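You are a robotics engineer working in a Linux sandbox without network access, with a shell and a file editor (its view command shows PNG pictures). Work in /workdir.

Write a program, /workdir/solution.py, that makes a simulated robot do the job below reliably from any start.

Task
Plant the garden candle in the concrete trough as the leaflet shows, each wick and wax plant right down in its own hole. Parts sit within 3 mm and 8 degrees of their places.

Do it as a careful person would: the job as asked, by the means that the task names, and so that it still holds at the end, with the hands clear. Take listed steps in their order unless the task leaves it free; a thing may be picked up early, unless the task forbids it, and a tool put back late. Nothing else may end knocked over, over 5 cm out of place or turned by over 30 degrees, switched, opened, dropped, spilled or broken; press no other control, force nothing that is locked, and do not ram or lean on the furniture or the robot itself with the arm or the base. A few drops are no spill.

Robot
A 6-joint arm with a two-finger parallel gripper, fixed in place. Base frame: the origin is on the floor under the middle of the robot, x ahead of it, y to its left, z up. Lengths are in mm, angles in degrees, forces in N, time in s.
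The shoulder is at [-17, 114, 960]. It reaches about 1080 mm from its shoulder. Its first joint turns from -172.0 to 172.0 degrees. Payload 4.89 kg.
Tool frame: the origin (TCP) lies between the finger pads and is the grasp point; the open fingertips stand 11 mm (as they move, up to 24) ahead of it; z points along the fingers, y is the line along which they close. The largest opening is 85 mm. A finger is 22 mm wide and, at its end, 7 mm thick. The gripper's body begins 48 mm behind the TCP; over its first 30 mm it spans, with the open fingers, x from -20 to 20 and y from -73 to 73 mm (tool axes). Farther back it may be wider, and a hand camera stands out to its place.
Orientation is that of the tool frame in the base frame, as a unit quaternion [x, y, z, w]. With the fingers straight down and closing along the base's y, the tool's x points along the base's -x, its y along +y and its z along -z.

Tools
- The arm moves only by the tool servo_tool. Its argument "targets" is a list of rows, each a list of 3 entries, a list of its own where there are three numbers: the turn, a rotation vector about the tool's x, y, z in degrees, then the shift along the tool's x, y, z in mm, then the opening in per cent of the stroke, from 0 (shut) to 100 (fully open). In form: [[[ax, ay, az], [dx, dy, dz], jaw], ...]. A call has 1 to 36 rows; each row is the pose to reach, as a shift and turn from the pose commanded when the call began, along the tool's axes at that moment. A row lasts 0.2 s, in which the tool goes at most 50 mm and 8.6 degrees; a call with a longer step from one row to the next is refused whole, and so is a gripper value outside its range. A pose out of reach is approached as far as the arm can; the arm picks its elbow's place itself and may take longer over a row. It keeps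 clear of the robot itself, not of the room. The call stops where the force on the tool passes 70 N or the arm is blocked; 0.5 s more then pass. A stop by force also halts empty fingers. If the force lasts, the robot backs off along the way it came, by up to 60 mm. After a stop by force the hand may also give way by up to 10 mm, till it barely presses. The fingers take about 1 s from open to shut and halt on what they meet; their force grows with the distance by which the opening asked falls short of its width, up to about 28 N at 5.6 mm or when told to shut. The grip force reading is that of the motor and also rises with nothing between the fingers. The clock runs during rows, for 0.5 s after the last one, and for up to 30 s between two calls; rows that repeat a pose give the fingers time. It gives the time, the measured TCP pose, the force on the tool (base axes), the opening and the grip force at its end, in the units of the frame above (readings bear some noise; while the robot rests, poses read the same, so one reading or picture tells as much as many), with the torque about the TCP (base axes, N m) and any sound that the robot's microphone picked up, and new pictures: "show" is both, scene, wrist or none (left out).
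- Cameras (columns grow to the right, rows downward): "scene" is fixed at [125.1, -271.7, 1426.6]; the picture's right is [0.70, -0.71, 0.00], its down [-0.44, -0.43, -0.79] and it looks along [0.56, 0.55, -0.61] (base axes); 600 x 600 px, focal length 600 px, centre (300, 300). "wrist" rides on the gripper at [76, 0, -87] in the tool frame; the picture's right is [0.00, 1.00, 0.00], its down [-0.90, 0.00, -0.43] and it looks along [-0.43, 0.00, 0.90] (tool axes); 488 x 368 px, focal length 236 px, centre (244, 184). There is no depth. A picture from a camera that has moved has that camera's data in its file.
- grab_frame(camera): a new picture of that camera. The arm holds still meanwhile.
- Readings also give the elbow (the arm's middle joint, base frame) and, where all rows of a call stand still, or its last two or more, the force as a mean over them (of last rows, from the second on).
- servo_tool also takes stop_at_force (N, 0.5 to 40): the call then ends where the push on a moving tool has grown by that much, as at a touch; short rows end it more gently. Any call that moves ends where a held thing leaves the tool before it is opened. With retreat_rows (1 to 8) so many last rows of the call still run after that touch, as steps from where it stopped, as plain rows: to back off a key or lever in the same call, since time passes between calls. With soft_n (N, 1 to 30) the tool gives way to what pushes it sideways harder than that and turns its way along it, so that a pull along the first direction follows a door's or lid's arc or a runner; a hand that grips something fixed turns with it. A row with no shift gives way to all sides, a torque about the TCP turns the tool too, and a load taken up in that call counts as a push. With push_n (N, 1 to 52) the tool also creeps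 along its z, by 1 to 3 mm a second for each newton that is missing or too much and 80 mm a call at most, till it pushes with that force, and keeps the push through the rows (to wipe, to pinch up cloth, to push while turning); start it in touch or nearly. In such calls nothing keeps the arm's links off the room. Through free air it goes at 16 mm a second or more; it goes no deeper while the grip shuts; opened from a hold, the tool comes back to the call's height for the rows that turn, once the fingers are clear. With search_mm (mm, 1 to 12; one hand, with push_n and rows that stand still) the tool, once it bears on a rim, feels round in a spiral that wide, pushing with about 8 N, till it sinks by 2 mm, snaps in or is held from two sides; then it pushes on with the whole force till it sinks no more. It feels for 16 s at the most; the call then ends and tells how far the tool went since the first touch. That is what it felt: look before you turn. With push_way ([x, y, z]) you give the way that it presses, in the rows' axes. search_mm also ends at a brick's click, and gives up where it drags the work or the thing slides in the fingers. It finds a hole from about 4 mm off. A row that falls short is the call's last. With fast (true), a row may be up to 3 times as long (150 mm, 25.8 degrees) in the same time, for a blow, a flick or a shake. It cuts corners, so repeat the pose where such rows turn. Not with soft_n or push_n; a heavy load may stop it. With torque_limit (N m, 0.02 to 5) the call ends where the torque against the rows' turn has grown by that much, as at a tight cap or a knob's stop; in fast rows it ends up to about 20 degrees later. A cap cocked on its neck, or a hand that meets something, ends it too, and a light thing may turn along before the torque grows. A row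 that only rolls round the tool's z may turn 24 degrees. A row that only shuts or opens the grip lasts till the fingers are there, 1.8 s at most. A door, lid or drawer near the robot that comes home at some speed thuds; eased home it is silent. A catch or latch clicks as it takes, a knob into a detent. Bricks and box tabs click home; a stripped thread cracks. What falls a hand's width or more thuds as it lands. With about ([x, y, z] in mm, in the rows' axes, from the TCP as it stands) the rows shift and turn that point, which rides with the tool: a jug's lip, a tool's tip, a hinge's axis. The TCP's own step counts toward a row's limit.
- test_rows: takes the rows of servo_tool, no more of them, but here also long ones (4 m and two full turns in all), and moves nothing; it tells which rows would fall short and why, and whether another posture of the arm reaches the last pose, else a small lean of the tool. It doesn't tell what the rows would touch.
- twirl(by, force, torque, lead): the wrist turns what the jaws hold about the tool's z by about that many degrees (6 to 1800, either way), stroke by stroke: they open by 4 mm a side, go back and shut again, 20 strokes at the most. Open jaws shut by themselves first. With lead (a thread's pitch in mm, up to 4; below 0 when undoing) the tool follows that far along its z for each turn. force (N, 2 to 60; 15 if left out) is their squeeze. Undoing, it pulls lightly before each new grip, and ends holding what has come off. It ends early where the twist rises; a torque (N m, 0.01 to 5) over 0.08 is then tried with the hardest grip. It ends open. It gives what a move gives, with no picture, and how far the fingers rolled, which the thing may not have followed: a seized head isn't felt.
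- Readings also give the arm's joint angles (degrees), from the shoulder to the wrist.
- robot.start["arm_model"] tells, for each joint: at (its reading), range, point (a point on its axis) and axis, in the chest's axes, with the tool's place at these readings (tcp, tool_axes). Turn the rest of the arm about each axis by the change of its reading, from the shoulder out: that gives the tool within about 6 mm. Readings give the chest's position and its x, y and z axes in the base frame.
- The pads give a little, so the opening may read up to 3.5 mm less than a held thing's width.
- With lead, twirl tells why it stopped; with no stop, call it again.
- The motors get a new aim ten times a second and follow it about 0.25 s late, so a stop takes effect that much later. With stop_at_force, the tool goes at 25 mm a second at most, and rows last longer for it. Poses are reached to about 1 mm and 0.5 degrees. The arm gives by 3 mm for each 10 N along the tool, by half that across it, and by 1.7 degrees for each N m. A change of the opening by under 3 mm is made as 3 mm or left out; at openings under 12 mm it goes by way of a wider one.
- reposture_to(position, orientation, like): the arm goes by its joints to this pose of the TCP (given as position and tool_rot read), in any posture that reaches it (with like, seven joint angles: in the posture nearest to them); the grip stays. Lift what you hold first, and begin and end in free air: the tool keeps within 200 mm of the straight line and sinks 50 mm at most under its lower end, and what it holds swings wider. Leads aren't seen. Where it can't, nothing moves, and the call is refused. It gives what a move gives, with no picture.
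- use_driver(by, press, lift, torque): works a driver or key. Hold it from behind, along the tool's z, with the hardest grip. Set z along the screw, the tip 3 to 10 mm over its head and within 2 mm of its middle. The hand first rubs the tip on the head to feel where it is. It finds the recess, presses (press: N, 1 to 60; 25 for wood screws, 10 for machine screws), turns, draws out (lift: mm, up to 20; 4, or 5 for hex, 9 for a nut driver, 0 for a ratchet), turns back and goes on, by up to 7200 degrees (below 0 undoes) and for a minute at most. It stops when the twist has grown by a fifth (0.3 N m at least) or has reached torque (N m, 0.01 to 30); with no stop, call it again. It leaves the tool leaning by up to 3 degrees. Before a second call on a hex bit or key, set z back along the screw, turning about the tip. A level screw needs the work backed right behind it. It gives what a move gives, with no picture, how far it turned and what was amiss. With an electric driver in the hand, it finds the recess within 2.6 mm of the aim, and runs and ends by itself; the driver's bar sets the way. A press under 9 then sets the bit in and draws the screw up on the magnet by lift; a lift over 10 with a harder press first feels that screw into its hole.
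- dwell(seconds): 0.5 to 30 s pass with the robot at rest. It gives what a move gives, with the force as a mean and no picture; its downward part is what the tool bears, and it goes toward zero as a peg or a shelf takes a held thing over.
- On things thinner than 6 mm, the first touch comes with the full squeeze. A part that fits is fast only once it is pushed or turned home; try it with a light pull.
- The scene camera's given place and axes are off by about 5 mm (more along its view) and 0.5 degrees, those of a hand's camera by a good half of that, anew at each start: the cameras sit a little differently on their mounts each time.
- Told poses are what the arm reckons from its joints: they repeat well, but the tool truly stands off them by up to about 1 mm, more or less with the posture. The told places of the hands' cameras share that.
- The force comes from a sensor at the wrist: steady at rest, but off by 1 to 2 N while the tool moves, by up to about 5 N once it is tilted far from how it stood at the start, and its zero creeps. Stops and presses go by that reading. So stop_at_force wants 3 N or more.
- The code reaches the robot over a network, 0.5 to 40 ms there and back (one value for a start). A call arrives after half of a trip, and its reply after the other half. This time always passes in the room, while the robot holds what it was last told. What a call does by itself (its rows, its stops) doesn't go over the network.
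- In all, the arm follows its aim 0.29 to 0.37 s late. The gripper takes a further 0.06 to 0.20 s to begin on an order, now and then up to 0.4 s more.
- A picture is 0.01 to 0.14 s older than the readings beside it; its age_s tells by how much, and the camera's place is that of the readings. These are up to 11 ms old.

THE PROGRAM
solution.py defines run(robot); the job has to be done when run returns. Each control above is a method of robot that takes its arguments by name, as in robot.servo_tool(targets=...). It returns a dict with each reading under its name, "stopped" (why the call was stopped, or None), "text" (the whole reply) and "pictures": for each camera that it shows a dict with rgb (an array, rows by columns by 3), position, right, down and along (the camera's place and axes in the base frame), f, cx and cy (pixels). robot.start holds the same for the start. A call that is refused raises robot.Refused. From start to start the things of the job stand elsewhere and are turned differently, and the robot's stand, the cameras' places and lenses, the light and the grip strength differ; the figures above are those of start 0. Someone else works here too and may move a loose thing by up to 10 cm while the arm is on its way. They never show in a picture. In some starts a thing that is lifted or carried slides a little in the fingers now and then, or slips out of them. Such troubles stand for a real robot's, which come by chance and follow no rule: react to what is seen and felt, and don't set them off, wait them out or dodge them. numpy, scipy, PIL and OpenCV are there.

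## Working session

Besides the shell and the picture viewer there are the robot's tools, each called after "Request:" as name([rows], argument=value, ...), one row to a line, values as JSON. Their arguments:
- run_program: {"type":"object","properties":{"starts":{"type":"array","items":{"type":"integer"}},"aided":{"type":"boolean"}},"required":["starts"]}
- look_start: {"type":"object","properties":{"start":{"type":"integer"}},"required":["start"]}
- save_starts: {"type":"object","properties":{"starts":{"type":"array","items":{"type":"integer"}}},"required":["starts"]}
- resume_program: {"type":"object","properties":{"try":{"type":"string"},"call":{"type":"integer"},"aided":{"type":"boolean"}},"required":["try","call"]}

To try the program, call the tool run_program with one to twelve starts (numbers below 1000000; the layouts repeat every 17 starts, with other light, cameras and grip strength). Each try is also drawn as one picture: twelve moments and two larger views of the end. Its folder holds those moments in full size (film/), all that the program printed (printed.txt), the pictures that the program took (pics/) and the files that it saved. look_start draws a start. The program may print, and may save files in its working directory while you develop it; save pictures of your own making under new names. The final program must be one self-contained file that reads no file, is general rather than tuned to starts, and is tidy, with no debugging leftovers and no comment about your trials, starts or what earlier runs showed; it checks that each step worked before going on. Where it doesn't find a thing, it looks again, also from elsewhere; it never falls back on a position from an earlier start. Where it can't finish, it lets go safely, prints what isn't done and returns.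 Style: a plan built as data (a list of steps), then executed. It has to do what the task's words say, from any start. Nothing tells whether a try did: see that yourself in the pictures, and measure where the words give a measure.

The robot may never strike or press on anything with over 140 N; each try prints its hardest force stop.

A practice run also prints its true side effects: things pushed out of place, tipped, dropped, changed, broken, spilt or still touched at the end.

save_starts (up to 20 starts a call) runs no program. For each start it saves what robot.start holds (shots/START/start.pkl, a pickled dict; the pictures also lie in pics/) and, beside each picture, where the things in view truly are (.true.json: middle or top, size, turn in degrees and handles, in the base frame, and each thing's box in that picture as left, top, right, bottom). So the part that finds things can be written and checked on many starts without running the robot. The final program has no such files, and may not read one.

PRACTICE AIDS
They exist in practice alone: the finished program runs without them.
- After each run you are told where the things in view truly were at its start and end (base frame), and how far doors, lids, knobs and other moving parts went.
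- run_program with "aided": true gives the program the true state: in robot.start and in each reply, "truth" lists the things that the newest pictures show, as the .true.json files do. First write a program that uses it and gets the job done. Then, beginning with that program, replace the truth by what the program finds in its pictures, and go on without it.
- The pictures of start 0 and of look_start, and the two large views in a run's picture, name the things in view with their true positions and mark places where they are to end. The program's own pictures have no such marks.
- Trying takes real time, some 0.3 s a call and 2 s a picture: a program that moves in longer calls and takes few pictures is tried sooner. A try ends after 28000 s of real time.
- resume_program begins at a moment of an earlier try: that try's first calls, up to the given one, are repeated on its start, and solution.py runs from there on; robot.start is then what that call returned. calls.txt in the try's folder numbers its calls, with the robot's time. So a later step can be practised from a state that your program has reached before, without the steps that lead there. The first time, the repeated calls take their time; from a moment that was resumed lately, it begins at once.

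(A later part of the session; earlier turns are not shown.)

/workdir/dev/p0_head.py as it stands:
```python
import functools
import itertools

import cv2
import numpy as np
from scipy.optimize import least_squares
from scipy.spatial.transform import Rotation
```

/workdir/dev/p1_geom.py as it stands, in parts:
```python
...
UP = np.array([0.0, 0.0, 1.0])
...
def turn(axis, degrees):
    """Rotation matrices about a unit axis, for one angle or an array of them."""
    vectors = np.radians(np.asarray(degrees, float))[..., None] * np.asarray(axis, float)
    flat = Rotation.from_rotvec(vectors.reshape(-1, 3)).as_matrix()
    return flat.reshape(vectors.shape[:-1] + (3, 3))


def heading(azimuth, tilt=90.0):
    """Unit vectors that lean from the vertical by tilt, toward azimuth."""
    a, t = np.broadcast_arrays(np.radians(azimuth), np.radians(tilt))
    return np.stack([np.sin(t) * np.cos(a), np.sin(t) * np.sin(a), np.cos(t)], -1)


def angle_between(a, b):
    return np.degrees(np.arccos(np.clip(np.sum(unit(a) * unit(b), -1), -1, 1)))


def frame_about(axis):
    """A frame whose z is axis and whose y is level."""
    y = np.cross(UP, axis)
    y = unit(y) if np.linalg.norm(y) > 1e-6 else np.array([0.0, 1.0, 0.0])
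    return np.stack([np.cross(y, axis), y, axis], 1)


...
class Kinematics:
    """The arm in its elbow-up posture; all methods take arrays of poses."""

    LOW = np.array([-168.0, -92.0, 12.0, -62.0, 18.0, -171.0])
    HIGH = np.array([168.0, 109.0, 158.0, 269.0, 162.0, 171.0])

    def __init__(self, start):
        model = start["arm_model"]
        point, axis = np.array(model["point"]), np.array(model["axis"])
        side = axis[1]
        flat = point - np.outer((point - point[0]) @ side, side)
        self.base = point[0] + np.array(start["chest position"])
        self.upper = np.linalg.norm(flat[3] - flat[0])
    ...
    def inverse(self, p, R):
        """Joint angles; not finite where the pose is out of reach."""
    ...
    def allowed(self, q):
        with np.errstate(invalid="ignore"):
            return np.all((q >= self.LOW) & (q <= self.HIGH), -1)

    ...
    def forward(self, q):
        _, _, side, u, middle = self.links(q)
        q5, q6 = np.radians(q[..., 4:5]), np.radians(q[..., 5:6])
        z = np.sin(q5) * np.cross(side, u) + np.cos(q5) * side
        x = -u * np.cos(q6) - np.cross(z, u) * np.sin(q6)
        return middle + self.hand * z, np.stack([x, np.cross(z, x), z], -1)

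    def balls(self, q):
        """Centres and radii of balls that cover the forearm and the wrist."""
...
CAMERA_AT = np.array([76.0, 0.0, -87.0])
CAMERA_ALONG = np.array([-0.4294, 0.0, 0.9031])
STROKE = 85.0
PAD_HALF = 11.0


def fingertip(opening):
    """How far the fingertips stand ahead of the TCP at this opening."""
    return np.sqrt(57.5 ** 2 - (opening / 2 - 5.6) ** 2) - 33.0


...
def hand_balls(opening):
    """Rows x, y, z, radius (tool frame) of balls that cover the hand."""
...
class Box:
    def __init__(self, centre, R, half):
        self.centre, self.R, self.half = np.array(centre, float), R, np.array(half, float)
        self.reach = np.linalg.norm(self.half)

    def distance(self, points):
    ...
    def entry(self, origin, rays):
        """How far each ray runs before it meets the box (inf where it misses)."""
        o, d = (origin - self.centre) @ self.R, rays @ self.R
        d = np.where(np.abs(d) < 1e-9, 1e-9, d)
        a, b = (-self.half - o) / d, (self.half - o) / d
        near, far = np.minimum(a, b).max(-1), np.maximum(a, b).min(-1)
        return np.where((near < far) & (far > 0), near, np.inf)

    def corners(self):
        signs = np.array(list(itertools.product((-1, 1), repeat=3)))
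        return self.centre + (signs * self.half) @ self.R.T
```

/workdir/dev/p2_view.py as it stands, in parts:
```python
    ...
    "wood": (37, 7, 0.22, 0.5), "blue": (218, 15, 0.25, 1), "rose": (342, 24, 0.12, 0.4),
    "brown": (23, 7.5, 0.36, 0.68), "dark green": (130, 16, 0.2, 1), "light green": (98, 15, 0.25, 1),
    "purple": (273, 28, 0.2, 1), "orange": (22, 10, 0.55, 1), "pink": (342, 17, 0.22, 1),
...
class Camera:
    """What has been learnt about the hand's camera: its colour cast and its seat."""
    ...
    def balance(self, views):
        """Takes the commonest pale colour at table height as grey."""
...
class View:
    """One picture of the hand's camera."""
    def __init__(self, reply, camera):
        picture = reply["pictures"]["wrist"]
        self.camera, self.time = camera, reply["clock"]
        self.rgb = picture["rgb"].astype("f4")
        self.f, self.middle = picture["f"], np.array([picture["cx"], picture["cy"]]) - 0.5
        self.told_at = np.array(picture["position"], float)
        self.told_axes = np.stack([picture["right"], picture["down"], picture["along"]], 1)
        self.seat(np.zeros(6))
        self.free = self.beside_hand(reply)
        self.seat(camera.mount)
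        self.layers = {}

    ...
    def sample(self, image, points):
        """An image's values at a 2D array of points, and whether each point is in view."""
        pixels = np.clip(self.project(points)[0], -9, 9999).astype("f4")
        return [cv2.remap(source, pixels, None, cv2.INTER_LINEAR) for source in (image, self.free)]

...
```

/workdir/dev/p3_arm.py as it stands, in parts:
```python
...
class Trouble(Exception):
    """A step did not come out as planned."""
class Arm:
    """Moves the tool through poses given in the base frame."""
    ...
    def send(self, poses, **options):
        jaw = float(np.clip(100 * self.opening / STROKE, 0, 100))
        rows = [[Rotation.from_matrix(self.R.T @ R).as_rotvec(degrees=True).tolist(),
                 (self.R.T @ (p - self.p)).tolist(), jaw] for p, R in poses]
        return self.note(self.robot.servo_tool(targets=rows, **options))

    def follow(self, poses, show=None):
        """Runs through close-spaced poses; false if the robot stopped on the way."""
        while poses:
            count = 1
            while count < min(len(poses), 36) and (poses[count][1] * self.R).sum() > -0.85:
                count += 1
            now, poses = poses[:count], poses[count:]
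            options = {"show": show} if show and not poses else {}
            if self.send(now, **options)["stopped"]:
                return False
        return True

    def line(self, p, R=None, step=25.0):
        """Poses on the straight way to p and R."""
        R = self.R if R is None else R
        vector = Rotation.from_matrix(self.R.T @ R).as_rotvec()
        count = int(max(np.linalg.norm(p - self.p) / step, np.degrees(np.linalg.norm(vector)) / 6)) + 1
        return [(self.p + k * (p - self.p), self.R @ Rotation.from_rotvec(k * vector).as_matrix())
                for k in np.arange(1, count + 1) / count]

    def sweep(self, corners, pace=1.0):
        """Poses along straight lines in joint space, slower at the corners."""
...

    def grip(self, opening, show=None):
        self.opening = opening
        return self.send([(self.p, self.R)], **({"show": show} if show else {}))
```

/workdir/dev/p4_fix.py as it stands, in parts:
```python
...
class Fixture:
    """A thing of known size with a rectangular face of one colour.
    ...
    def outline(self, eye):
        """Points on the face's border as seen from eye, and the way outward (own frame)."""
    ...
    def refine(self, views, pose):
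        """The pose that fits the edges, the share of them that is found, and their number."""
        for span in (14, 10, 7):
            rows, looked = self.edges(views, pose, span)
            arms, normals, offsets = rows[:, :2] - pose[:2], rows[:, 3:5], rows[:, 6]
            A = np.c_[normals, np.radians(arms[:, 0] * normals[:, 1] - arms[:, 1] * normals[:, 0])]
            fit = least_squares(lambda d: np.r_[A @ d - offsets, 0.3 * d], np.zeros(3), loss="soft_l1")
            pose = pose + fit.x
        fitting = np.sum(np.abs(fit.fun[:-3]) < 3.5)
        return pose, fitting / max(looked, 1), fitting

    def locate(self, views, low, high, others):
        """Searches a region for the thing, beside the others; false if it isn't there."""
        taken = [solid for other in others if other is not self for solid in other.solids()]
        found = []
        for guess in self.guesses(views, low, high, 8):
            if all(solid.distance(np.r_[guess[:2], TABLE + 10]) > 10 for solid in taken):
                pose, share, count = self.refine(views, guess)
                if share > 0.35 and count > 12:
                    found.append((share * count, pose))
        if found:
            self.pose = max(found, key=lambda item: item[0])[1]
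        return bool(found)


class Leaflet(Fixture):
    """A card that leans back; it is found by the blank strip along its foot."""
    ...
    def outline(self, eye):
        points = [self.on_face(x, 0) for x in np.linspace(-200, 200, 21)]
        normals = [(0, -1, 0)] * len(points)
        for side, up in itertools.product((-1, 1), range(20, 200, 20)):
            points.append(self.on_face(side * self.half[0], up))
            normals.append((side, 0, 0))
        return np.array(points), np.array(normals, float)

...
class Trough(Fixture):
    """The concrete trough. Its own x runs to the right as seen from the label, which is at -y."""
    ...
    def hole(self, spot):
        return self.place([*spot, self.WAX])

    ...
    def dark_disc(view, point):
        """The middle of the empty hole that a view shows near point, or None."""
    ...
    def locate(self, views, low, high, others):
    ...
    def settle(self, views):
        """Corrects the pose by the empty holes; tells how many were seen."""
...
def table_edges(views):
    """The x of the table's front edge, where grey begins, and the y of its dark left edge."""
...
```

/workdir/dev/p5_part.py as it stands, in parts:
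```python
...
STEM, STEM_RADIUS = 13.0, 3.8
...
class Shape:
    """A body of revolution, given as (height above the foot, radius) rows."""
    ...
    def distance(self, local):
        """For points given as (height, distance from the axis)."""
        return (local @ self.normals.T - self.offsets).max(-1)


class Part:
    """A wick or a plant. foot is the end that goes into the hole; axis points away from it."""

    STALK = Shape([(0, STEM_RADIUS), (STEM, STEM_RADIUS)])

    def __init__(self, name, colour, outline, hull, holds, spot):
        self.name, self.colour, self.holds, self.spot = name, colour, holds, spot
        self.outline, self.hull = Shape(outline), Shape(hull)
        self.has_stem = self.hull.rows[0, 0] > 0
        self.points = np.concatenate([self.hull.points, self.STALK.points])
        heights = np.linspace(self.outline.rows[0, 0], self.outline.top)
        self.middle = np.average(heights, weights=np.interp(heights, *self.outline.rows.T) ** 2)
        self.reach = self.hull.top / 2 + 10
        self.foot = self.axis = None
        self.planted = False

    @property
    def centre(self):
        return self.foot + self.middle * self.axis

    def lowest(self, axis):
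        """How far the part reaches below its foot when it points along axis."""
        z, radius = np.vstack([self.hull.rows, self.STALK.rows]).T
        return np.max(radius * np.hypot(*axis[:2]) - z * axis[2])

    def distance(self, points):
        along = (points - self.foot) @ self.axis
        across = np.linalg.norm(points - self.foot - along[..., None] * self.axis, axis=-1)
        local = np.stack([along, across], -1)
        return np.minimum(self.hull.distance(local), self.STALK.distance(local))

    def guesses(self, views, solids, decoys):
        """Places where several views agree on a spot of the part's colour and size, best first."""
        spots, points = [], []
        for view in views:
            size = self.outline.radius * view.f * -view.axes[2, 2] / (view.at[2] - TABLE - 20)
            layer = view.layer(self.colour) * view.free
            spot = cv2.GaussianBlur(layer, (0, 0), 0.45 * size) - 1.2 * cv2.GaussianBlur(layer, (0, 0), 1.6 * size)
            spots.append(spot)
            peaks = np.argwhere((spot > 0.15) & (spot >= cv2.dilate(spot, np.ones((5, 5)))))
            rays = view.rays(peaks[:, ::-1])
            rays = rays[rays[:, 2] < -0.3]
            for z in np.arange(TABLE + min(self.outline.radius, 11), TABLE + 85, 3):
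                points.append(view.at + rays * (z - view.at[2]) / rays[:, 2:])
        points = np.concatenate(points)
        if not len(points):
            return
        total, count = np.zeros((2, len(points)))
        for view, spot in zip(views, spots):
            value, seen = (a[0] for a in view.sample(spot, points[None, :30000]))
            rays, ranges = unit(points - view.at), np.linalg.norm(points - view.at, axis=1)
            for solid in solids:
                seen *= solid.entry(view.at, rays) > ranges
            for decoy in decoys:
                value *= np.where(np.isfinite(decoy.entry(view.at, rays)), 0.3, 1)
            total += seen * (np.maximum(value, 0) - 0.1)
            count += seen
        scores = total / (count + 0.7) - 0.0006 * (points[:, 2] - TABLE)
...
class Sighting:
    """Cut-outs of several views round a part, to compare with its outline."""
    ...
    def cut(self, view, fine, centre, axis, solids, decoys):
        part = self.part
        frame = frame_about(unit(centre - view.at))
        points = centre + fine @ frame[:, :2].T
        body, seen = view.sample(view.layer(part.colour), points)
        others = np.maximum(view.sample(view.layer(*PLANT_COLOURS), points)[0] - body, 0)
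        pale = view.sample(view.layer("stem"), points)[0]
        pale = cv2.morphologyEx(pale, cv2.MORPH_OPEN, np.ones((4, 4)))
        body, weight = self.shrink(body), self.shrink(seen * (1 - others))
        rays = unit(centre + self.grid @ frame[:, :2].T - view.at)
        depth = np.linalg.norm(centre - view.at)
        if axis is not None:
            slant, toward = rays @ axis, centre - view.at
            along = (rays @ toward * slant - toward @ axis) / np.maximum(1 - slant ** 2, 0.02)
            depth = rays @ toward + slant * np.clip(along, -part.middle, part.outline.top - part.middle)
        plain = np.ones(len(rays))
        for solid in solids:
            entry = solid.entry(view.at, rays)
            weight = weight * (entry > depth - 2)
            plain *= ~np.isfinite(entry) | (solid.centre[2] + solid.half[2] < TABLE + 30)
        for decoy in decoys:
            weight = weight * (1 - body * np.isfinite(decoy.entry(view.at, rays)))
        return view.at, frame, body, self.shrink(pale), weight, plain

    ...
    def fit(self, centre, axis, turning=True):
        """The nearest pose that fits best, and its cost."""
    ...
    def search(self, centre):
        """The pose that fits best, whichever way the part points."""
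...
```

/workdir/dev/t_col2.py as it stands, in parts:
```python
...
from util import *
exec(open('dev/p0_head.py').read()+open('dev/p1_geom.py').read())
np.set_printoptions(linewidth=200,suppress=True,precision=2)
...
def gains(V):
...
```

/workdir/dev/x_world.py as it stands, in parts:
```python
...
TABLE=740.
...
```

```bash
cd /workdir && python - <<'E'
s=open('dev/p5_part.py').read()
a=s.index('class Part:'); b=s.index('    @property\n    def centre')
s=s[:a]+'''def scaled(rows, radius):
    return Shape([(z, share * radius) for z, share in rows])


class Kind:
    """outline is what a picture shows and hull what a finger meets. grips are the heights at which
    the sides are straight, rests the tilts at which it lies still, depth how far it enters its hole."""

    def __init__(self, radius, outline, hull, grips, rests, depth=STEM):
        self.outline, self.hull = scaled(outline, radius), scaled(hull, radius)
        self.width = 2 * radius - 0.7
        self.grips, self.rests, self.depth = grips, rests, depth


def rosette(radius):
    return Kind(radius, [(13.2, 0.77), (25, 0.92), (31, 0.78), (40.3, 0.33)],
                [(13, 0.82), (19, 1), (27, 1), (39, 0.38)], [23], [48, 90, 135])


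BLOOM = Kind(17, [(13.3, 0.78), (26, 0.87), (32, 0.63), (39, 0.2)],
             [(13, 0.82), (19, 1), (27, 1), (39, 0.38)], [23], [62, 90, 131])
ROUND = Kind(17, [(14, 0.78), (21, 0.96), (36, 0.93), (45, 0.45)],
             [(13, 0.78), (20, 1), (33, 1), (48, 0.38)], [27], [90, 121])
TALL = Kind(12, [(14, 0.78), (21, 0.87), (65.5, 0.85), (69, 0.53)],
            [(13, 0.85), (19, 1), (62, 1), (71, 0.45)], [38, 52], [90])
WICK = Kind(4, [(0, 0.85), (52, 0.85)], [(0, 1), (52, 1)], [37, 28], [90], depth=15)


class Part:
    """A wick or a plant. foot is the end that goes into the hole; axis points away from it."""

    STALK = Shape([(0, STEM_RADIUS), (STEM, STEM_RADIUS)])

    def __init__(self, name, colour, kind, spot):
        self.name, self.colour, self.kind, self.spot = name, colour, kind, spot
        self.outline, self.hull = kind.outline, kind.hull
        self.has_stem = self.hull.rows[0, 0] > 0
        self.points = np.concatenate([self.hull.points, self.STALK.points])
        heights = np.linspace(self.outline.rows[0, 0], self.outline.top)
        self.middle = np.average(heights, weights=np.interp(heights, *self.outline.rows.T) ** 2)
        self.reach = self.hull.top / 2 + 10
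        self.foot = self.axis = None
        self.planted = False

'''+s[b:]
open('dev/p5_part.py','w').write(s)
s=open('dev/p1_geom.py').read()
s=s.replace("[168.0, 109.0, 158.0,","[168.0, 109.0, 150.0,")
s=s.replace("""        self.reach = np.linalg.norm(self.half)
""","""        self.bounds = self.centre + np.outer([-1, 1], np.abs(R) @ self.half)
""")
a=s.index('\n    def corners'); s=s[:a]
open('dev/p1_geom.py','w').write(s)
s=open('dev/p5_part.py').read()
s=s.replace("""    def lowest(self""","""    @property
    def bounds(self):
        ends = self.foot + np.outer([0, self.hull.top], self.axis)
        return np.array([ends.min(0) - self.hull.radius, ends.max(0) + self.hull.radius])

    def lowest(self""")
s=s.replace("(solid.centre[2] + solid.half[2] < TABLE + 30)","(solid.bounds[1, 2] < TABLE + 30)")
open('dev/p5_part.py','w').write(s)
E
cat > dev/p6_scene.py <<'E'


# ---------------------------------------------------------------- the scene

class Scene:
    """Where everything is, as far as the pictures have shown it."""

    DEEP, LONG = 700.0, 1500.0
    ENOUGH = 30.0

    def __init__(self, parts):
        self.parts = parts
        self.trough = Trough([part.spot for part in parts])
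        self.sought = [
            self.trough, Leaflet("leaflet"), Leaflet("leaflet"),
            Fixture("board", "wood", (112, 176), TABLE + 20), Fixture("board", "wood", (112, 176), TABLE + 20),
            Fixture("blue box", "blue", (165, 48), TABLE + 26), Fixture("pink box", "rose", (105, 52), TABLE + 34),
            Fixture("white box", "paper", (125, 44), TABLE + 40)]
        self.front = self.left = None

    @property
    def fixtures(self):
        return [fixture for fixture in self.sought if fixture.pose is not None]

    @property
    def region(self):
        return np.array([[self.front, self.left - self.LONG], [self.front + self.DEEP, self.left]])

    def solids(self):
        return [solid for fixture in self.fixtures for solid in fixture.solids()]

    def decoys(self, part):
        """Things on which the part's colour is printed."""
        return [solid for fixture in self.fixtures for solid in fixture.solids()
                if fixture.name == "leaflet" or (fixture.colour, part.colour) == ("rose", "pink")]

    def map_fixtures(self, views):
        self.front, self.left = table_edges(views)
        for fixture in self.sought:
            if fixture.pose is None:
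                fixture.locate(views, *self.region, self.fixtures)

    def seat(self, part):
        """Where the part's foot belongs."""
        return self.trough.hole(part.spot) - part.kind.depth * UP

    def carry_along(self):
        for part in self.parts:
            if part.planted:
                part.foot, part.axis = self.seat(part), UP

    def moved(self, views):
        """Fixtures whose edges aren't where they were. Those that are well seen are corrected."""
        doubtful = []
        for fixture in self.fixtures:
            pose, count, looked = fixture.refine(views, fixture.pose)
            if looked > 25 and count < 0.25 * looked:
                doubtful.append(fixture)
            elif count > 40 and fixture is not self.trough:
                fixture.pose = pose
        return doubtful

    def sighting(self, part, views, centre, axis):
        return Sighting(part, views, centre, axis, self.solids(), self.decoys(part))

    def shows(self, view, part, foot, axis):
        """How well a view agrees with the part in this pose; None where it would be hidden."""
        centre = foot + part.middle * axis
        overlap, seen = self.sighting(part, [view], centre, axis).overlaps(centre, axis)
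        return overlap[0] if seen[0] > 0.3 else None

    def refit(self, part, views, centre, axis):
        """A pose near the given one, and how well each view that sees it agrees."""
        sighting = self.sighting(part, views, centre, axis)
        centre, axis, _ = sighting.fit(centre, axis, turning=axis[2] < 1)
        overlap, seen = sighting.overlaps(centre, axis)
        if axis[2] > 0.99:
            axis = UP
        foot = centre - part.middle * axis
        gap = foot[2] - part.lowest(axis) - TABLE
        return foot - (gap if gap < 3 else 0) * UP, axis, overlap[seen > 0.3]

    def find(self, part, views, near=None, agreeing=np.min):
        """Sets the part's pose from these views; false if they don't show it."""
        twins = [other.centre for other in self.parts
                 if other is not part and other.colour == part.colour and other.foot is not None]
        guesses = part.guesses(views, self.solids(), self.decoys(part), self.region)
        guesses = itertools.chain([] if near is None else [near], itertools.islice(guesses, 10))
        found = []
        for guess in guesses:
            seeing = [view for view in views if view.sample(view.free, guess[None, None])[1].item() > 0.5]
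            seeing = sorted(seeing, key=lambda view: np.linalg.norm(view.at - guess))[:4]
            if not seeing or any(np.linalg.norm(guess - twin) < 25 for twin in twins):
                continue
            centre, axis, _ = self.sighting(part, seeing, guess, None).search(guess)
            foot, axis, overlaps = self.refit(part, seeing, centre, axis)
            if len(overlaps) and all(np.linalg.norm(centre - twin) > 15 for twin in twins):
                found.append((agreeing(overlaps) - 0.1 / len(overlaps), foot, axis))
                if found[-1][0] > 0.62 or (guess is near and found[-1][0] > 0.55):
                    break
        quality, foot, axis = max(found, key=lambda item: item[0], default=(0, None, None))
        if quality > (0.55 if agreeing is np.min else 0.4):
            part.foot, part.axis = foot, axis
            return True
        return False

    def gaps(self, centres, radii, without=()):
        """The free room round each set of balls. Fingers may come closer to flat tops than to the rest."""
        x, y, z = np.moveaxis(centres, -1, 0)
        room = np.minimum(np.minimum(z - TABLE + 2, self.left - 4 - y), self.front + self.DEEP - x)
        room = np.minimum(room - radii, self.ENOUGH).ravel()
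        points, radii = centres.reshape(-1, 3), np.broadcast_to(radii, x.shape).ravel()
        reach = radii + self.ENOUGH
        parts = [part for part in self.parts if part.foot is not None and part not in without]
        for k, thing in enumerate(self.solids() + parts):
            low, high = thing.bounds
            near = np.flatnonzero(points[:, 2] - reach < high[2])
            for i in (0, 1):
                near = near[np.abs(points[near, i] - (low[i] + high[i]) / 2) < reach[near] + (high[i] - low[i]) / 2]
            wax = 2 * (k == 0) * (points[near, 2] > high[2])
            room[near] = np.minimum(room[near], thing.distance(points[near]) - radii[near] + wax)
        return room.reshape(x.shape).min(-1)


# ---------------------------------------------------------------- planning

DOWN = np.diag([-1.0, 1.0, -1.0])
LEANS = np.arange(-112.5, 113, 7.5)
SPINS = np.arange(0, 360, 15.0)

# Where on the pad a part is gripped (behind the fingertip, off its middle) and how much that is disliked.
PAD_SPOTS = [(11, 0, 0), (7.5, 0, 3), (5.5, 0, 6), (5.5, 4, 9), (5.5, -4, 9)]
CORNER_SPOTS = [(2.6, 0, 15), (2.2, 8.5, 25), (2.2, -8.5, 25)]


class Holds:
    """Ways to hold a part, with the fingers closing across its axis. Lean 0 holds it from above."""

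    def __init__(self, part):
        spots = PAD_SPOTS + (CORNER_SPOTS if part.kind is WICK else [])
        rows = [(lean, height, *spot[:2], spot[2] + 3 * k) for lean in LEANS for spot in spots
                for k, height in enumerate(part.kind.grips)]
        lean, self.height, depth, side, self.cost = np.array(rows).T
        self.R = DOWN @ turn([0, 1.0, 0], lean)
        self.point = np.stack([side, 0 * side, fingertip(part.kind.width) - depth], 1)

    def tool(self, k, spin, foot, axis):
        """The tool's pose for hold k, turned by spin about the part's axis."""
        R = frame_about(axis) @ turn(UP, spin) @ self.R[k]
        return foot + self.height[k][..., None] * axis - (R @ self.point[k][..., None])[..., 0], R


class Move:
    """One way to take a part and put it somewhere: into its hole, or down on the table at rest."""

    def __init__(self, holds, k, opening, pick_spin, put_spin, rest=None):
        self.holds, self.k, self.opening = holds, k, opening
        self.pick_spin, self.put_spin, self.rest = pick_spin, put_spin, rest

    def pick(self, foot, axis):
        return self.holds.tool(self.k, self.pick_spin, foot, axis)

    def put(self, foot, axis):
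        return self.holds.tool(self.k, self.put_spin, foot, axis)


class Planner:
    BACK, LIFT, LET_GO = 45.0, 35.0, 8.0
    PACE = np.array([1, 1, 1, 0.45, 0.45, 0.2])

    def __init__(self, arm, scene):
        self.arm, self.kin, self.scene = arm, arm.kin, scene
        self.load = np.zeros((0, 3))
        self.shunned = []

    def room(self, q, opening, without=(), load=None):
        """The free room round hand, wrist and load in each posture."""
        load = self.load if load is None else load
        hand = hand_balls(round(opening))
        p, R = self.kin.forward(q)
        local = np.concatenate([hand[:, :3], load])
        links, link_radii = self.kin.balls(q)
        centres = np.concatenate([p[:, None] + local @ R.transpose(0, 2, 1), links], 1)
        radii = np.r_[hand[:, 3] + 2 * (hand[:, 2] < -40), np.zeros(len(load)), link_radii + 7]
        return self.scene.gaps(centres.astype("f4"), radii.astype("f4"), without)

    def effort(self, q):
        """Dislike of postures that are far away, near a limit or have given trouble."""
        cost = 0.03 * np.abs((q - self.arm.q) * self.PACE).sum(1)
        cost += 0.6 * np.maximum(15 - np.minimum(q - self.kin.LOW, self.kin.HIGH - q), 0).sum(1)
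        for bad in self.shunned:
            cost += 60 * np.exp(-np.abs(q - bad).max(1) / 25)
        return cost

    def rate(self, p, R, stages, without, least):
        """The cost of each pose. Stages are (way back along the tool, way up, opening) from it."""
        tilt = angle_between(R[:, :, 2], -UP)
        live = np.flatnonzero(tilt < 85)
        room = np.full(len(p), np.inf)
        for back, up, opening in stages:
            q = self.kin.inverse(p[live] - back * R[live, :, 2] + up * UP, R[live])
            reached = self.kin.allowed(q)
            live, q = live[reached], q[reached]
            room[live] = np.minimum(room[live], self.room(q, opening, without, np.zeros((0, 3))))
            live = live[room[live] > least]
        cost = np.full(len(p), np.inf)
        cost[live] = (self.effort(self.kin.inverse(p[live], R[live])) + (tilt[live] / 10) ** 2
                      + 1.2 * np.maximum(7 - room[live], 0) ** 2)
        return cost

    def best_spins(self, holds, wanted, spins, foot, axis, stages, part, least):
        """For each hold, the lowest cost of using it on a part in this pose, and the spin for that."""
        k = np.repeat(np.flatnonzero(wanted), len(spins))
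        p, R = holds.tool(k, np.resize(spins, len(k)), foot, axis)
        cost = np.full((len(wanted), len(spins)), np.inf)
        cost[wanted] = self.rate(p, R, stages, [part], least).reshape(-1, len(spins))
        return cost.min(1), spins[cost.argmin(1)]

    def ways_down(self, part):
        width = part.kind.width
        loose = width + self.LET_GO
        return [(0, 0, loose), (0, 0, width), (0, 14, width), (0, self.LIFT, width), (18, 0, loose), (self.BACK, 0, loose)]

    def free_places(self, count):
        """Bare places on the table, well within reach."""
        scene = self.scene
        x, y = np.meshgrid(np.arange(scene.front + 70, 850, 15), scene.trough.pose[1] + np.arange(-360, 361, 15))
        points = np.stack([x.ravel(), y.ravel(), np.full(x.size, TABLE + 15)], 1)
        things = scene.solids() + [part for part in scene.parts if part.foot is not None]
        room = np.min([thing.distance(points) for thing in things] + [scene.left - 100 - points[:, 1]], 0)
        out = np.linalg.norm(points[:, :2] - self.kin.base[:2], axis=1)
        scores = np.minimum(room, 110) - 0.15 * np.abs(out - 560) - 0.03 * np.linalg.norm(points - self.arm.p, axis=1)
        scores[room < 45] = -np.inf
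        for _ in range(count):
            if np.isfinite(scores.max()):
                best = points[scores.argmax()]
                yield best * [1, 1, 0] + TABLE * UP
                scores[np.linalg.norm(points - best, axis=1) < 90] = -np.inf

    def rests(self, part, holds, wanted, tilt):
        """Each way to lay the part down at this tilt: its pose, and cost and spin for each hold."""
        for place in self.free_places(3):
            bearing = np.degrees(np.arctan2(place[1], place[0]))
            for azimuth in bearing + np.array([60, 90, 120, -60, -90, -120]):
                axis = heading(azimuth, tilt)
                foot = place - part.middle * axis * [1, 1, 0] + part.lowest(axis) * UP
                yield (foot, axis), *self.best_spins(holds, wanted, np.array([0.0, 180.0]), foot, axis,
                                                     self.ways_down(part), part, 2.0)

    def move(self, part):
        """The best way to bring the part into its hole, or else into a better pose."""
        holds, width = Holds(part), part.kind.width
        everything = np.ones(len(holds.cost), bool)
        tilt = angle_between(part.axis, UP)
        moves = []
        for spare, least, worry in ((14, 2.0, 0), (8, 1.5, 20), (6, -1.0, 80)):
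            stages = [(0, 0, width + spare), (0, 0, width), (15, 0, width + spare), (30, 0, width + spare),
                      (self.BACK, 0, width + spare), (0, 15, width), (0, self.LIFT, width)]
            picks, spins = self.best_spins(holds, everything, SPINS, part.foot, part.axis, stages, part, least)
            picks = picks + holds.cost + worry
            wanted = np.isfinite(picks)
            puts = [(None, 0, *self.best_spins(holds, wanted, SPINS, self.scene.seat(part), UP,
                                               self.ways_down(part), part, 1.0))]
            if wanted.any() and (picks + puts[0][2]).min() > 70:
                puts += [(rest, 50 + 0.6 * lying + 80 * (lying > tilt - 15), costs, put_spins)
                         for lying in part.kind.rests for rest, costs, put_spins in self.rests(part, holds, wanted, lying)]
            for rest, detour, costs, put_spins in puts:
                k = np.argmin(picks + costs)
                moves.append((picks[k] + costs[k] + detour, Move(holds, k, width + spare, spins[k], put_spins[k], rest)))
            cost, move = min(moves, key=lambda item: item[0])
            if cost < worry + 130:
                break
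        if not np.isfinite(cost):
            raise Trouble("the fingers can't get at it")
        return move

    def viewpoint(self, point, earlier, distance, slants, beside=None):
        """A posture from which the camera sees the point from a new side."""
        azimuth, slant, roll, way = (a.ravel() for a in np.meshgrid(
            np.arange(0, 360, 30), slants, np.arange(0, 360, 30), distance * np.array([1, 1.25, 1.6])))
        out = heading(azimuth, slant)
        side = heading(azimuth + 90)
        frames = np.stack([np.cross(side, -out), side, -out], -1)
        R = frames @ turn(UP, roll) @ turn([0, 1.0, 0], CAMERA_SLANT + 9)
        eyes = point + way[:, None] * out
        q = self.kin.inverse(eyes - R @ CAMERA_AT, R)
        good = self.kin.allowed(q)
        q, out, way = q[good], out[good], way[good]
        cost = self.effort(q) + 25 * (way / distance - 1) + 0.1 * angle_between(R[good, :, 2], -UP)
        if beside is not None:
            cost += 0.15 * np.abs((q - beside) * self.PACE).sum(1)
        for view in earlier:
            cost += 0.8 * np.maximum(65 - angle_between(out, view.at - point), 0)
        for solid in self.scene.solids():
            for z in (2, -8):
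                if solid.distance(point + z * UP) > 0.5:
                    cost += 30 * np.isfinite(solid.entry(point + z * UP, out))
        cost[self.room(q, self.arm.opening) < 18] = np.inf
        if not np.isfinite(cost).any():
            raise Trouble("there is no place from which to look")
        return q[cost.argmin()]

    def raised(self, q, height):
        """The posture with the shoulder raised till the tool is at this height, its direction kept."""
        options = q - np.outer(np.arange(0, 50), [0, 1, 0, 1, 0, 0])
        options = options[self.kin.allowed(options) | (np.arange(50) == 0)]
        return options[np.abs(self.kin.forward(options)[0][:, 2] - height).argmin()]

    def route(self, goal, without=()):
        """Corners of a free way in joint space."""
        start, routes = self.arm.q, []
        for height in (None, 830, 870, 910, 960, 1020, 1100, 1200):
            corners = [start] + ([self.raised(q, height) for q in (start, goal)] if height else []) + [goal]
            corners = [start] + [b for a, b in zip(corners, corners[1:]) if np.abs(a - b).max() > 0.01]
            q = np.concatenate([start[None]] + [np.linspace(a, b, int(np.abs((b - a) * self.PACE).max() * 1.5) + 2)
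                                                for a, b in zip(corners, corners[1:])])
            room = self.room(q, self.arm.opening, without)
            run = np.cumsum(np.r_[0, np.abs(np.diff(q, axis=0) * self.PACE).max(1)])
            needed = np.minimum(np.minimum(room[0] - 1 + 1.5 * run, room[-1] - 1 + 1.5 * (run[-1] - run)), 20)
            routes.append(((room - needed).min(), corners))
            if routes[-1][0] >= 0:
                break
        shortfall, corners = max(routes, key=lambda item: item[0])
        if shortfall < -12:
            self.shunned.append(goal)
            raise Trouble("the way is blocked")
        return corners
E
python - <<'E'
s=open('/workdir/dev/p4_fix.py').read()
s=s.replace('''"""The pose that fits the edges, the share of them that is found, and their number."""''','''"""The pose that fits the edges, at how many points they fit, and how many were looked at."""''')
s=s.replace('''        fitting = np.sum(np.abs(fit.fun[:-3]) < 3.5)
        return pose, fitting / max(looked, 1), fitting''','''        return pose, np.sum(np.abs(fit.fun[:-3]) < 3.5), looked''')
s=s.replace('''                pose, share, count = self.refine(views, guess)
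                if share > 0.35 and count > 12:
                    found.append((share * count, pose))''','''                pose, count, looked = self.refine(views, guess)
                if count > max(0.35 * looked, 12):
                    found.append((count ** 2 / looked, pose))''')
open('/workdir/dev/p4_fix.py','w').write(s)
s=open('/workdir/dev/p5_part.py').read()
s=s.replace("def guesses(self, views, solids, decoys):","def guesses(self, views, solids, decoys, region):")
s=s.replace("""        points = np.concatenate(points)
        if not""","""        points = np.concatenate(points)
        points = points[np.all((points[:, :2] > region[0] + 5) & (points[:, :2] < region[1]), 1)][:30000]
        if not""").replace("points[None, :30000]","points[None]")
open('/workdir/dev/p5_part.py','w').write(s)
s=open('/workdir/dev/p1_geom.py').read()
s=s.replace("CAMERA_ALONG = np.array([-0.4294, 0.0, 0.9031])","CAMERA_SLANT = 25.4").replace("PAD_HALF = 11.0\n","")
open('/workdir/dev/p1_geom.py','w').write(s)
E
```

```text
(no output)
```

```bash
cd /workdir && sed -i 's/CAMERA_SLANT + 9/CAMERA_SLANT - 9/' dev/p6_scene.py && python - <<'E'
s=open('dev/p3_arm.py').read()
a=s.index('    def follow'); b=s.index('    def line')
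s=s[:a]+'''    def follow(self, poses, show=False, **options):
        """Runs through close-spaced poses; false if the robot stopped on the way."""
        poses = poses + poses[-1:] * show
        while poses:
            count = 1
            while count < min(len(poses), 36) and (poses[count][1] * self.R).sum() > -0.85:
                count += 1
            now, poses = poses[:count], poses[count:]
            if self.send(now, **options, **({"show": "wrist"} if show and not poses else {}))["stopped"]:
                return False
        return True

    def push(self, newtons, rows, **options):
        """Presses straight down."""
        self.send([(self.p, self.R)] * rows, push_n=newtons, push_way=(-UP @ self.R).tolist(), **options)

'''+s[b:]
a=s.index('    def grip')
s=s[:a]+'''    def grip(self, opening, show=False):
        self.opening = opening
        self.follow([(self.p, self.R)], show)
'''
s="\n\n"+s.lstrip('\n')
open('dev/p3_arm.py','w').write(s)
E
cat > dev/p7_job.py <<'E'


# ---------------------------------------------------------------- the job

class Job:
    # Tool positions and outward leans from which the camera sees the whole table.
    SURVEY = [(430, 540, 1040, 0), (430, 220, 1040, 0), (430, -100, 1040, 0), (570, 40, 1040, 0),
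              (570, 400, 1040, 0), (720, 520, 1060, 12), (720, 200, 1060, 12), (720, -160, 1060, 12)]
    ATTEMPTS = 9

    def __init__(self, robot, parts):
        self.robot, self.parts = robot, parts
        self.arm, self.camera, self.scene = Arm(robot), Camera(), Scene(parts)
        self.planner = Planner(self.arm, self.scene)
        self.overview = []
        self.held = None

    # Moving and looking.

    def view(self):
        reply = self.arm.reply
        if "wrist" not in reply["pictures"]:
            reply = dict(reply, pictures=self.robot.grab_frame(camera="wrist")["pictures"])
        return View(reply, self.camera)

    def run_through(self, poses, show=False, **options):
        done = self.arm.follow(poses, show, **options)
        self.check_hold()
        if not done:
            raise Trouble(f"the arm was {self.arm.reply['stopped']}")

    def check_hold(self):
        if self.held and self.arm.width < self.held.kind.width - 4:
            self.held.foot = None
            self.forget_load()
            raise Trouble("it slipped from the fingers")

    def go(self, q, show=False):
        corners = self.planner.route(q, [self.held])
        try:
            self.run_through(self.arm.sweep(corners) or [(self.arm.p, self.arm.R)], show)
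        except Trouble:
            self.planner.shunned.append(q)
            raise

    def look_at(self, point, earlier=(), distance=170, slants=(20, 38, 54), beside=None):
        self.go(self.planner.viewpoint(point, earlier, distance, slants, beside), show=True)
        return self.view()

    def look_over(self, point, earlier=()):
        return self.look_at(np.r_[point[:2], TABLE + 20], earlier, 330, (8, 22, 34))

    def sweep_table(self):
        poses = self.SURVEY if self.arm.p[1] > 220 else self.SURVEY[2::-1] + self.SURVEY[4:2:-1] + self.SURVEY[:4:-1]
        views = []
        for *position, lean in poses:
            q = self.arm.kin.inverse(np.array(position, float), turn([0, 1.0, 0], -lean) @ DOWN)
            corners = [self.arm.q, q] if self.scene.front is None else self.planner.route(q)
            self.run_through(self.arm.sweep(corners), show=True)
            views.append(self.view())
        return views

    def recheck(self, views):
        """Looks afresh for those fixtures that the views don't show where they were."""
        scene = self.scene
        doubtful = scene.moved(views)
        for fixture in doubtful:
            place = fixture.pose[:2]
            fresh = [self.look_over(place)]
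            fresh.append(self.look_over(place, fresh))
            others = [other for other in scene.fixtures if other not in doubtful]
            if fixture.locate(fresh, place - 260, place + 260, others) and fixture is scene.trough:
                scene.trough.settle(fresh)
                scene.carry_along()
        return doubtful

    def search(self, part):
        """Looks for a part that has gone missing: round the hand first, then all over the table."""
        views = [self.look_over(self.last_seen)]
        views.append(self.look_over(self.last_seen, views))
        self.recheck(views)
        if self.scene.find(part, views, agreeing=np.median):
            return
        views = self.sweep_table()
        self.recheck(views)
        front, left = self.scene.front, self.scene.left
        nooks = [(front + 450, left - 1200), (front + 150, left - 1200), (front + 550, left - 150),
                 (front + 550, left - 800), self.scene.trough.pose]
        while not self.scene.find(part, views, agreeing=np.median):
            if not nooks:
                raise Trouble("it is nowhere to be seen")
            place = np.array(nooks.pop())
            views = [self.look_over(place)]
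            views.append(self.look_over(place, views))

    def examine(self, part):
        """Looks at a part from several sides till the views agree on how it lies."""
        scene, views = self.scene, []
        for _ in range(9):
            if part.foot is None:
                self.search(part)
                views = []
            self.last_seen = part.centre
            views.append(self.look_at(part.centre, views))
            if not scene.find(part, views, near=part.centre):
                views = views[-1:]
                if self.recheck(views) or not scene.find(part, views):
                    part.foot = None
            elif sum(scene.shows(view, part, part.foot, part.axis) is not None for view in views) >= 3:
                if self.recheck(views):
                    scene.find(part, views, near=part.centre)
                for other in self.parts:
                    if other is not part and not other.planted and other.foot is not None:
                        if np.linalg.norm(other.centre - part.centre) < 110:
                            scene.find(other, views, near=other.centre)
                return views
        raise Trouble("the pictures don't agree on where it is")

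    def find_hole(self, part, beside):
        """Looks at the trough and measures its holes."""
        trough, views = self.scene.trough, []
        for _ in range(4):
            views.append(self.look_at(trough.hole(part.spot), views, 190, (8, 20, 32), beside))
            if self.recheck(views[-1:]):
                views = []
                continue
            trough.settle(views[-1:])
            self.scene.carry_along()
            if trough.dark_disc(views[-1], trough.hole(part.spot)) is not None:
                return
        raise Trouble("its hole isn't to be seen")

    # Handling.

    def forget_load(self):
        self.held, self.planner.load = None, np.zeros((0, 3))

    def pick(self, part, move, views):
        arm, scene = self.arm, self.scene
        arm.opening = part.kind.width + 14
        p, R = move.pick(part.foot, part.axis)
        self.go(arm.kin.inverse(p - Planner.BACK * R[:, 2], R), show=True)
        view = self.view()
        if (scene.shows(view, part, part.foot, part.axis) or 1) < 0.6 or scene.shows(view, part, part.foot, part.axis) == 0:
            raise Trouble("it has been moved")
        part.foot, part.axis, _ = scene.refit(part, views + [view], part.centre, part.axis)
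        p, R = move.pick(part.foot, part.axis)
        arm.opening = move.opening
        self.run_through(arm.line(p - 30 * R[:, 2], R))
        arm.follow(arm.line(p, R, 5), stop_at_force=6)
        if np.linalg.norm(arm.p - p) > 3.5:
            self.planner.shunned.append(arm.q)
            raise Trouble("the fingers met something on the way to it")
        if np.linalg.norm(arm.p - p) > 0.8 and not arm.reply["stopped"]:
            arm.follow([(p, R)], stop_at_force=6)
        arm.grip(0, show=True)
        if not -3 < arm.width - part.kind.width < 3:
            raise Trouble(f"the fingers shut to {arm.width} mm")
        self.held = part
        self.planner.load = (part.foot + part.points @ frame_about(part.axis).T - arm.p) @ arm.R
        self.last_seen, part.foot = part.centre, None
        self.run_through(arm.line(arm.p + Planner.LIFT * UP, step=10))

    def let_go(self, part):
        self.arm.grip(part.kind.width + Planner.LET_GO)
        self.forget_load()
        self.run_through(self.arm.line(self.arm.p - Planner.BACK * self.arm.R[:, 2], step=9))

    def lay_down(self, part, move):
        arm = self.arm
        p, R = move.put(*move.rest)
        self.go(arm.kin.inverse(p + Planner.LIFT * UP, R))
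        self.run_through(arm.line(p + 10 * UP, R))
        arm.follow(arm.line(p - 1.5 * UP, R, 1.5), stop_at_force=3)
        self.check_hold()
        self.last_seen = move.rest[0]
        self.let_go(part)
        part.foot, part.axis = move.rest

    def insert(self, part, move):
        arm, scene = self.arm, self.scene
        depth = part.kind.depth
        for reach in (5, 9, 12):
            p, R = move.put(scene.seat(part), UP)
            self.find_hole(part, arm.kin.inverse(p + Planner.LIFT * UP, R))
            p, R = move.put(scene.seat(part), UP)
            self.go(arm.kin.inverse(p + Planner.LIFT * UP, R), show=True)
            self.run_through(arm.line(p + (depth + 9) * UP, R))
            arm.follow(arm.line(p, R, 2), stop_at_force=4)
            self.check_hold()
            touch = arm.p[2]
            if touch > p[2] + 5:
                arm.push(8, 3, search_mm=reach)
                self.check_hold()
            if arm.p[2] < max(p[2] + 5, touch - 7):
                arm.push(15, 8)
                self.last_seen = scene.seat(part)
                self.let_go(part)
                part.foot, part.axis = scene.seat(part), UP
                return
            self.run_through(arm.line(arm.p + 25 * UP, step=8))
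        raise Trouble("it doesn't go into its hole")

    def press_home(self, part):
        """Presses on top of a part that stands in its hole, and feels whether it is right down."""
        arm, scene = self.arm, self.scene
        top = scene.seat(part) + part.hull.top * UP
        azimuth, lean, spin = (a.ravel() for a in np.meshgrid(np.arange(0, 360, 45), [0, 15, 30], SPINS))
        R = Rotation.from_rotvec(heading(azimuth) * lean[:, None], degrees=True).as_matrix() @ turn(UP, spin) @ DOWN
        p = top - fingertip(0) * R[:, :, 2]
        costs = self.planner.rate(p, R, [(0, 0, 0), (0, 20, 0), (0, 55, 0)], [part], 2)
        if not np.isfinite(costs.min()):
            raise Trouble("its top can't be reached")
        p, R = p[costs.argmin()], R[costs.argmin()]
        arm.opening = 0
        self.go(arm.kin.inverse(p + 55 * UP, R), show=True)
        if (scene.shows(self.view(), part, scene.seat(part), UP) or 0) < 0.55:
            raise Trouble("it doesn't stand in its hole")
        self.run_through(arm.line(p + 14 * UP, R))
        arm.follow(arm.line(p - 3 * UP, R, 2), stop_at_force=4)
        if arm.reply["stopped"]:
            arm.push(15, 8)
        height = arm.p[2] - p[2]
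        print("press height", round(height, 1))
        self.run_through(arm.line(p + 45 * UP, R, 12))
        if abs(height) > 2.5:
            raise Trouble(f"its top is felt {height:.1f} mm from where it belongs")
        part.planted = True

    def recover(self):
        """Gets the hand empty and clear after a trouble."""
        arm, part = self.arm, self.held
        if part:
            self.last_seen = arm.p
            for place in self.planner.free_places(3):
                lowest = (self.planner.load @ arm.R.T)[:, 2].min()
                q = arm.kin.inverse(place + (Planner.LIFT - lowest) * UP, arm.R)
                if arm.kin.allowed(q) and self.planner.room(q[None], part.kind.width)[0] > 15:
                    self.go(q)
                    break
            arm.follow(arm.line(arm.p - 70 * UP, step=3), stop_at_force=4)
            self.last_seen = arm.p
            self.let_go(part)
        elif self.planner.room(arm.q[None], arm.width)[0] < 15:
            arm.grip(min(max(arm.width + 6, arm.opening), STROKE))
            arm.follow(arm.line(arm.p - 30 * arm.R[:, 2] + 10 * UP, step=8), stop_at_force=15)

    def bring(self, part):
        """One go at a part: it ends in its hole, or lying better than before."""
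        views = self.examine(part)
        if np.linalg.norm(part.foot[:2] - self.scene.seat(part)[:2]) > 4 or part.axis[2] < 0.97:
            move = self.planner.move(part)
            print("move", part.name, part.centre.round(1), "tilt", angle_between(part.axis, UP).round(), "k", move.k, "rest", move.rest and angle_between(move.rest[1], UP).round())
            self.pick(part, move, views)
            if move.rest:
                self.lay_down(part, move)
                return
            self.insert(part, move)
        self.press_home(part)

    # The steps of the plan.

    def survey(self):
        for _ in range(3):
            self.overview = self.sweep_table()
            self.camera.balance(self.overview)
            self.scene.map_fixtures(self.overview)
            if self.scene.trough.pose is not None:
                return
        raise Trouble("the trough is nowhere to be seen")

    def calibrate(self):
        """Learns from the trough's holes how the camera sits on its mount."""
        trough, views = self.scene.trough, []
        for _ in range(9):
            middle = trough.hole((0, 0))
            self.planner.shunned = [view.posture for view in views]
            views.append(self.look_at(middle, views, 215, (15, 28, 38)))
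            if self.recheck(views[-1:]):
                views = []
            elif len(views) >= 4 and trough.calibrate(views, self.camera) < 0.9:
                break
        else:
            raise Trouble("the trough's holes can't be measured")
        self.planner.shunned = []
        for view in self.overview:
            view.seat(self.camera.mount)
        self.scene.map_fixtures(self.overview)
        for fixture in self.scene.fixtures[1:]:
            fixture.pose = fixture.refine(self.overview, fixture.pose)[0]
        for part in self.parts:
            self.scene.find(part, self.overview, agreeing=np.median)

    def plant(self, *names):
        """Plants the parts of one step of the leaflet; those that lie or stand far off go in first."""
        parts = [part for part in self.parts if part.name in names and not part.planted]
        for part in sorted(parts, key=lambda p: 0 if p.foot is None else 500 * p.axis[2] - np.hypot(*p.foot[:2])):
            self.planner.shunned = []
            self.last_seen = self.scene.seat(part)
            for _ in range(self.ATTEMPTS):
                try:
                    self.recover()
                    self.bring(part)
                except (Trouble, self.robot.Refused) as trouble:
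                    print(f"{part.name}: {trouble}")
                if part.planted:
                    break

    def inspect(self):
        """Looks at the planted parts once more, and plants again what isn't in its hole."""
        middle = self.scene.trough.hole((0, 0)) + 15 * UP
        views = [self.look_at(middle, (), 250, (8, 20))]
        views.append(self.look_at(middle, views, 250, (20, 32)))
        self.recheck(views)
        for part in self.parts:
            overlaps = [self.scene.shows(view, part, self.scene.seat(part), UP) for view in views]
            print("inspect", part.name, overlaps)
            part.planted &= max(overlap or 0 for overlap in overlaps) > 0.5
        self.plant(*(part.name for part in self.parts))

    def stand_clear(self):
        self.recover()
        if self.scene.front is not None:
            self.go(self.arm.kin.inverse(np.array([430.0, 220.0, 1040.0]), DOWN))


# The leaflet's garden: each part's colour, kind and hole in the trough's own frame.
GARDEN = [
    ("left wick", "brown", WICK, (-47, -14.5)),
    ("right wick", "brown", WICK, (47, -14.5)),
    ("tall cactus", "dark green", TALL, (-80, 26.5)),
    ("purple rosette", "purple", rosette(19), (-27, 26.5)),
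    ("round cactus", "light green", ROUND, (27, 26.5)),
    ("orange rosette", "orange", rosette(19), (80, 26.5)),
    ("pink bloom", "pink", BLOOM, (-93, -26.5)),
    ("teal rosette", "teal", rosette(20), (0, -26.5)),
    ("yellow bloom", "yellow", BLOOM, (93, -26.5)),
]

PLAN = [
    (Job.survey,),
    (Job.calibrate,),
    (Job.plant, "left wick", "right wick"),
    (Job.plant, "tall cactus", "purple rosette", "round cactus", "orange rosette"),
    (Job.plant, "pink bloom", "teal rosette", "yellow bloom"),
    (Job.inspect,),
]


def run(robot):
    job = Job(robot, [Part(*row) for row in GARDEN])
    for steps in (PLAN, [(Job.stand_clear,)]):
        try:
            for step, *arguments in steps:
                step(job, *arguments)
        except (Trouble, robot.Refused) as trouble:
            print(f"Stopped in {step.__name__}: {trouble}")
    missing = [part.name for part in job.parts if not part.planted]
    print("Not done: " + ", ".join(missing) if missing else "All wicks and plants are in their holes.")
E
python - <<'E'
s=open('/workdir/dev/p2_view.py').read()
s=s.replace("""        self.camera, self.time = camera, reply["clock"]
""","""        self.camera, self.time = camera, reply["clock"]
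        self.posture = np.delete(reply["joint angles"], 2)
""")
open('/workdir/dev/p2_view.py','w').write(s)
E
cat > dev/x_log.py <<'E'


import pickle, sys, time, traceback, builtins
_run=run
class Rec:
    def __init__(s,robot): s.r=robot; s.start=robot.start; s.log=[robot.start]; s.Refused=robot.Refused; s.t=time.process_time()
    def __getattr__(s,n):
        f=getattr(s.r,n)
        def g(**k):
            fr=sys._getframe(1); st=[]; part=None
            while fr:
                if type(fr.f_locals.get('self')).__name__=='Job':
                    if fr.f_code.co_name not in('run_through','go'): st.append(fr.f_code.co_name)
                    part=fr.f_locals.get('part',None) or part; s.job=fr.f_locals['self']
                fr=fr.f_back
            cpu=time.process_time()-s.t
            o=f(**k); s.t=time.process_time(); o['tag']='/'.join(st[::-1]); o['part']=getattr(part,'name',''); o['args']={a:b for a,b in k.items() if a!='targets'}; s.log.append(o)
            J=s.job; o['state']=dict(mount=J.camera.mount.copy(),gains=J.camera.gains.copy(),edges=(J.scene.front,J.scene.left),fix=[f.pose for f in J.scene.sought],parts=[(p.foot,p.axis,p.planted) for p in J.parts],q=J.arm.q,opening=J.arm.opening)
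            say('#%d'%(len(s.log)-1),o['part'][:6],'/'.join(st[::-1][-3:]),'t',o.get('clock'),'cpu %.1f'%cpu,o.get('position'),'tilt %d'%angle_between(Rotation.from_quat(o['tool_rot']).as_matrix()[:,2],-UP) if 'tool_rot' in o else '','F',o.get('ft_force'),'w',o.get('width'),'P'*bool(o.get('pictures')),(o.get('stopped') or '')[:70],o.get('the tool went since the first touch',''))
            return o
        return g
LINES=[]
def say(*a): LINES.append(' '.join(str(x) for x in a))
def print(*a): say('>>',*a)
def run(robot):
    r=Rec(robot)
    try: _run(r)
    except Exception: say('>> CRASH',traceback.format_exc())
    for o in r.log:
        for c in (o.get('pictures') or {}).values(): c['rgb']=cv2.imencode('.png',np.ascontiguousarray(c['rgb']))[1]
    pickle.dump(r.log,open('log.pkl','wb')); open('trace.txt','w').write('\n'.join(LINES)+'\n')
    builtins.print(LINES[-1][-300:])
E
cat > build.sh <<'E'
#!/bin/bash
# build.sh [dev [extra files]] -> solution.py
cd /workdir/dev; F="p0_head.py p1_geom.py p3_arm.py p2_view.py p4_fix.py p5_part.py p6_scene.py p7_job.py"
cat $F > /workdir/dev/_all.py
if [ "$1" = dev ]; then shift; cat $F "$@" x_log.py > ../solution.py; else cat $F > ../solution.py; fi
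python -m py_compile ../solution.py && wc -l ../solution.py
E
chmod +x build.sh; ./build.sh dev
```

```text
1550 ../solution.py
```

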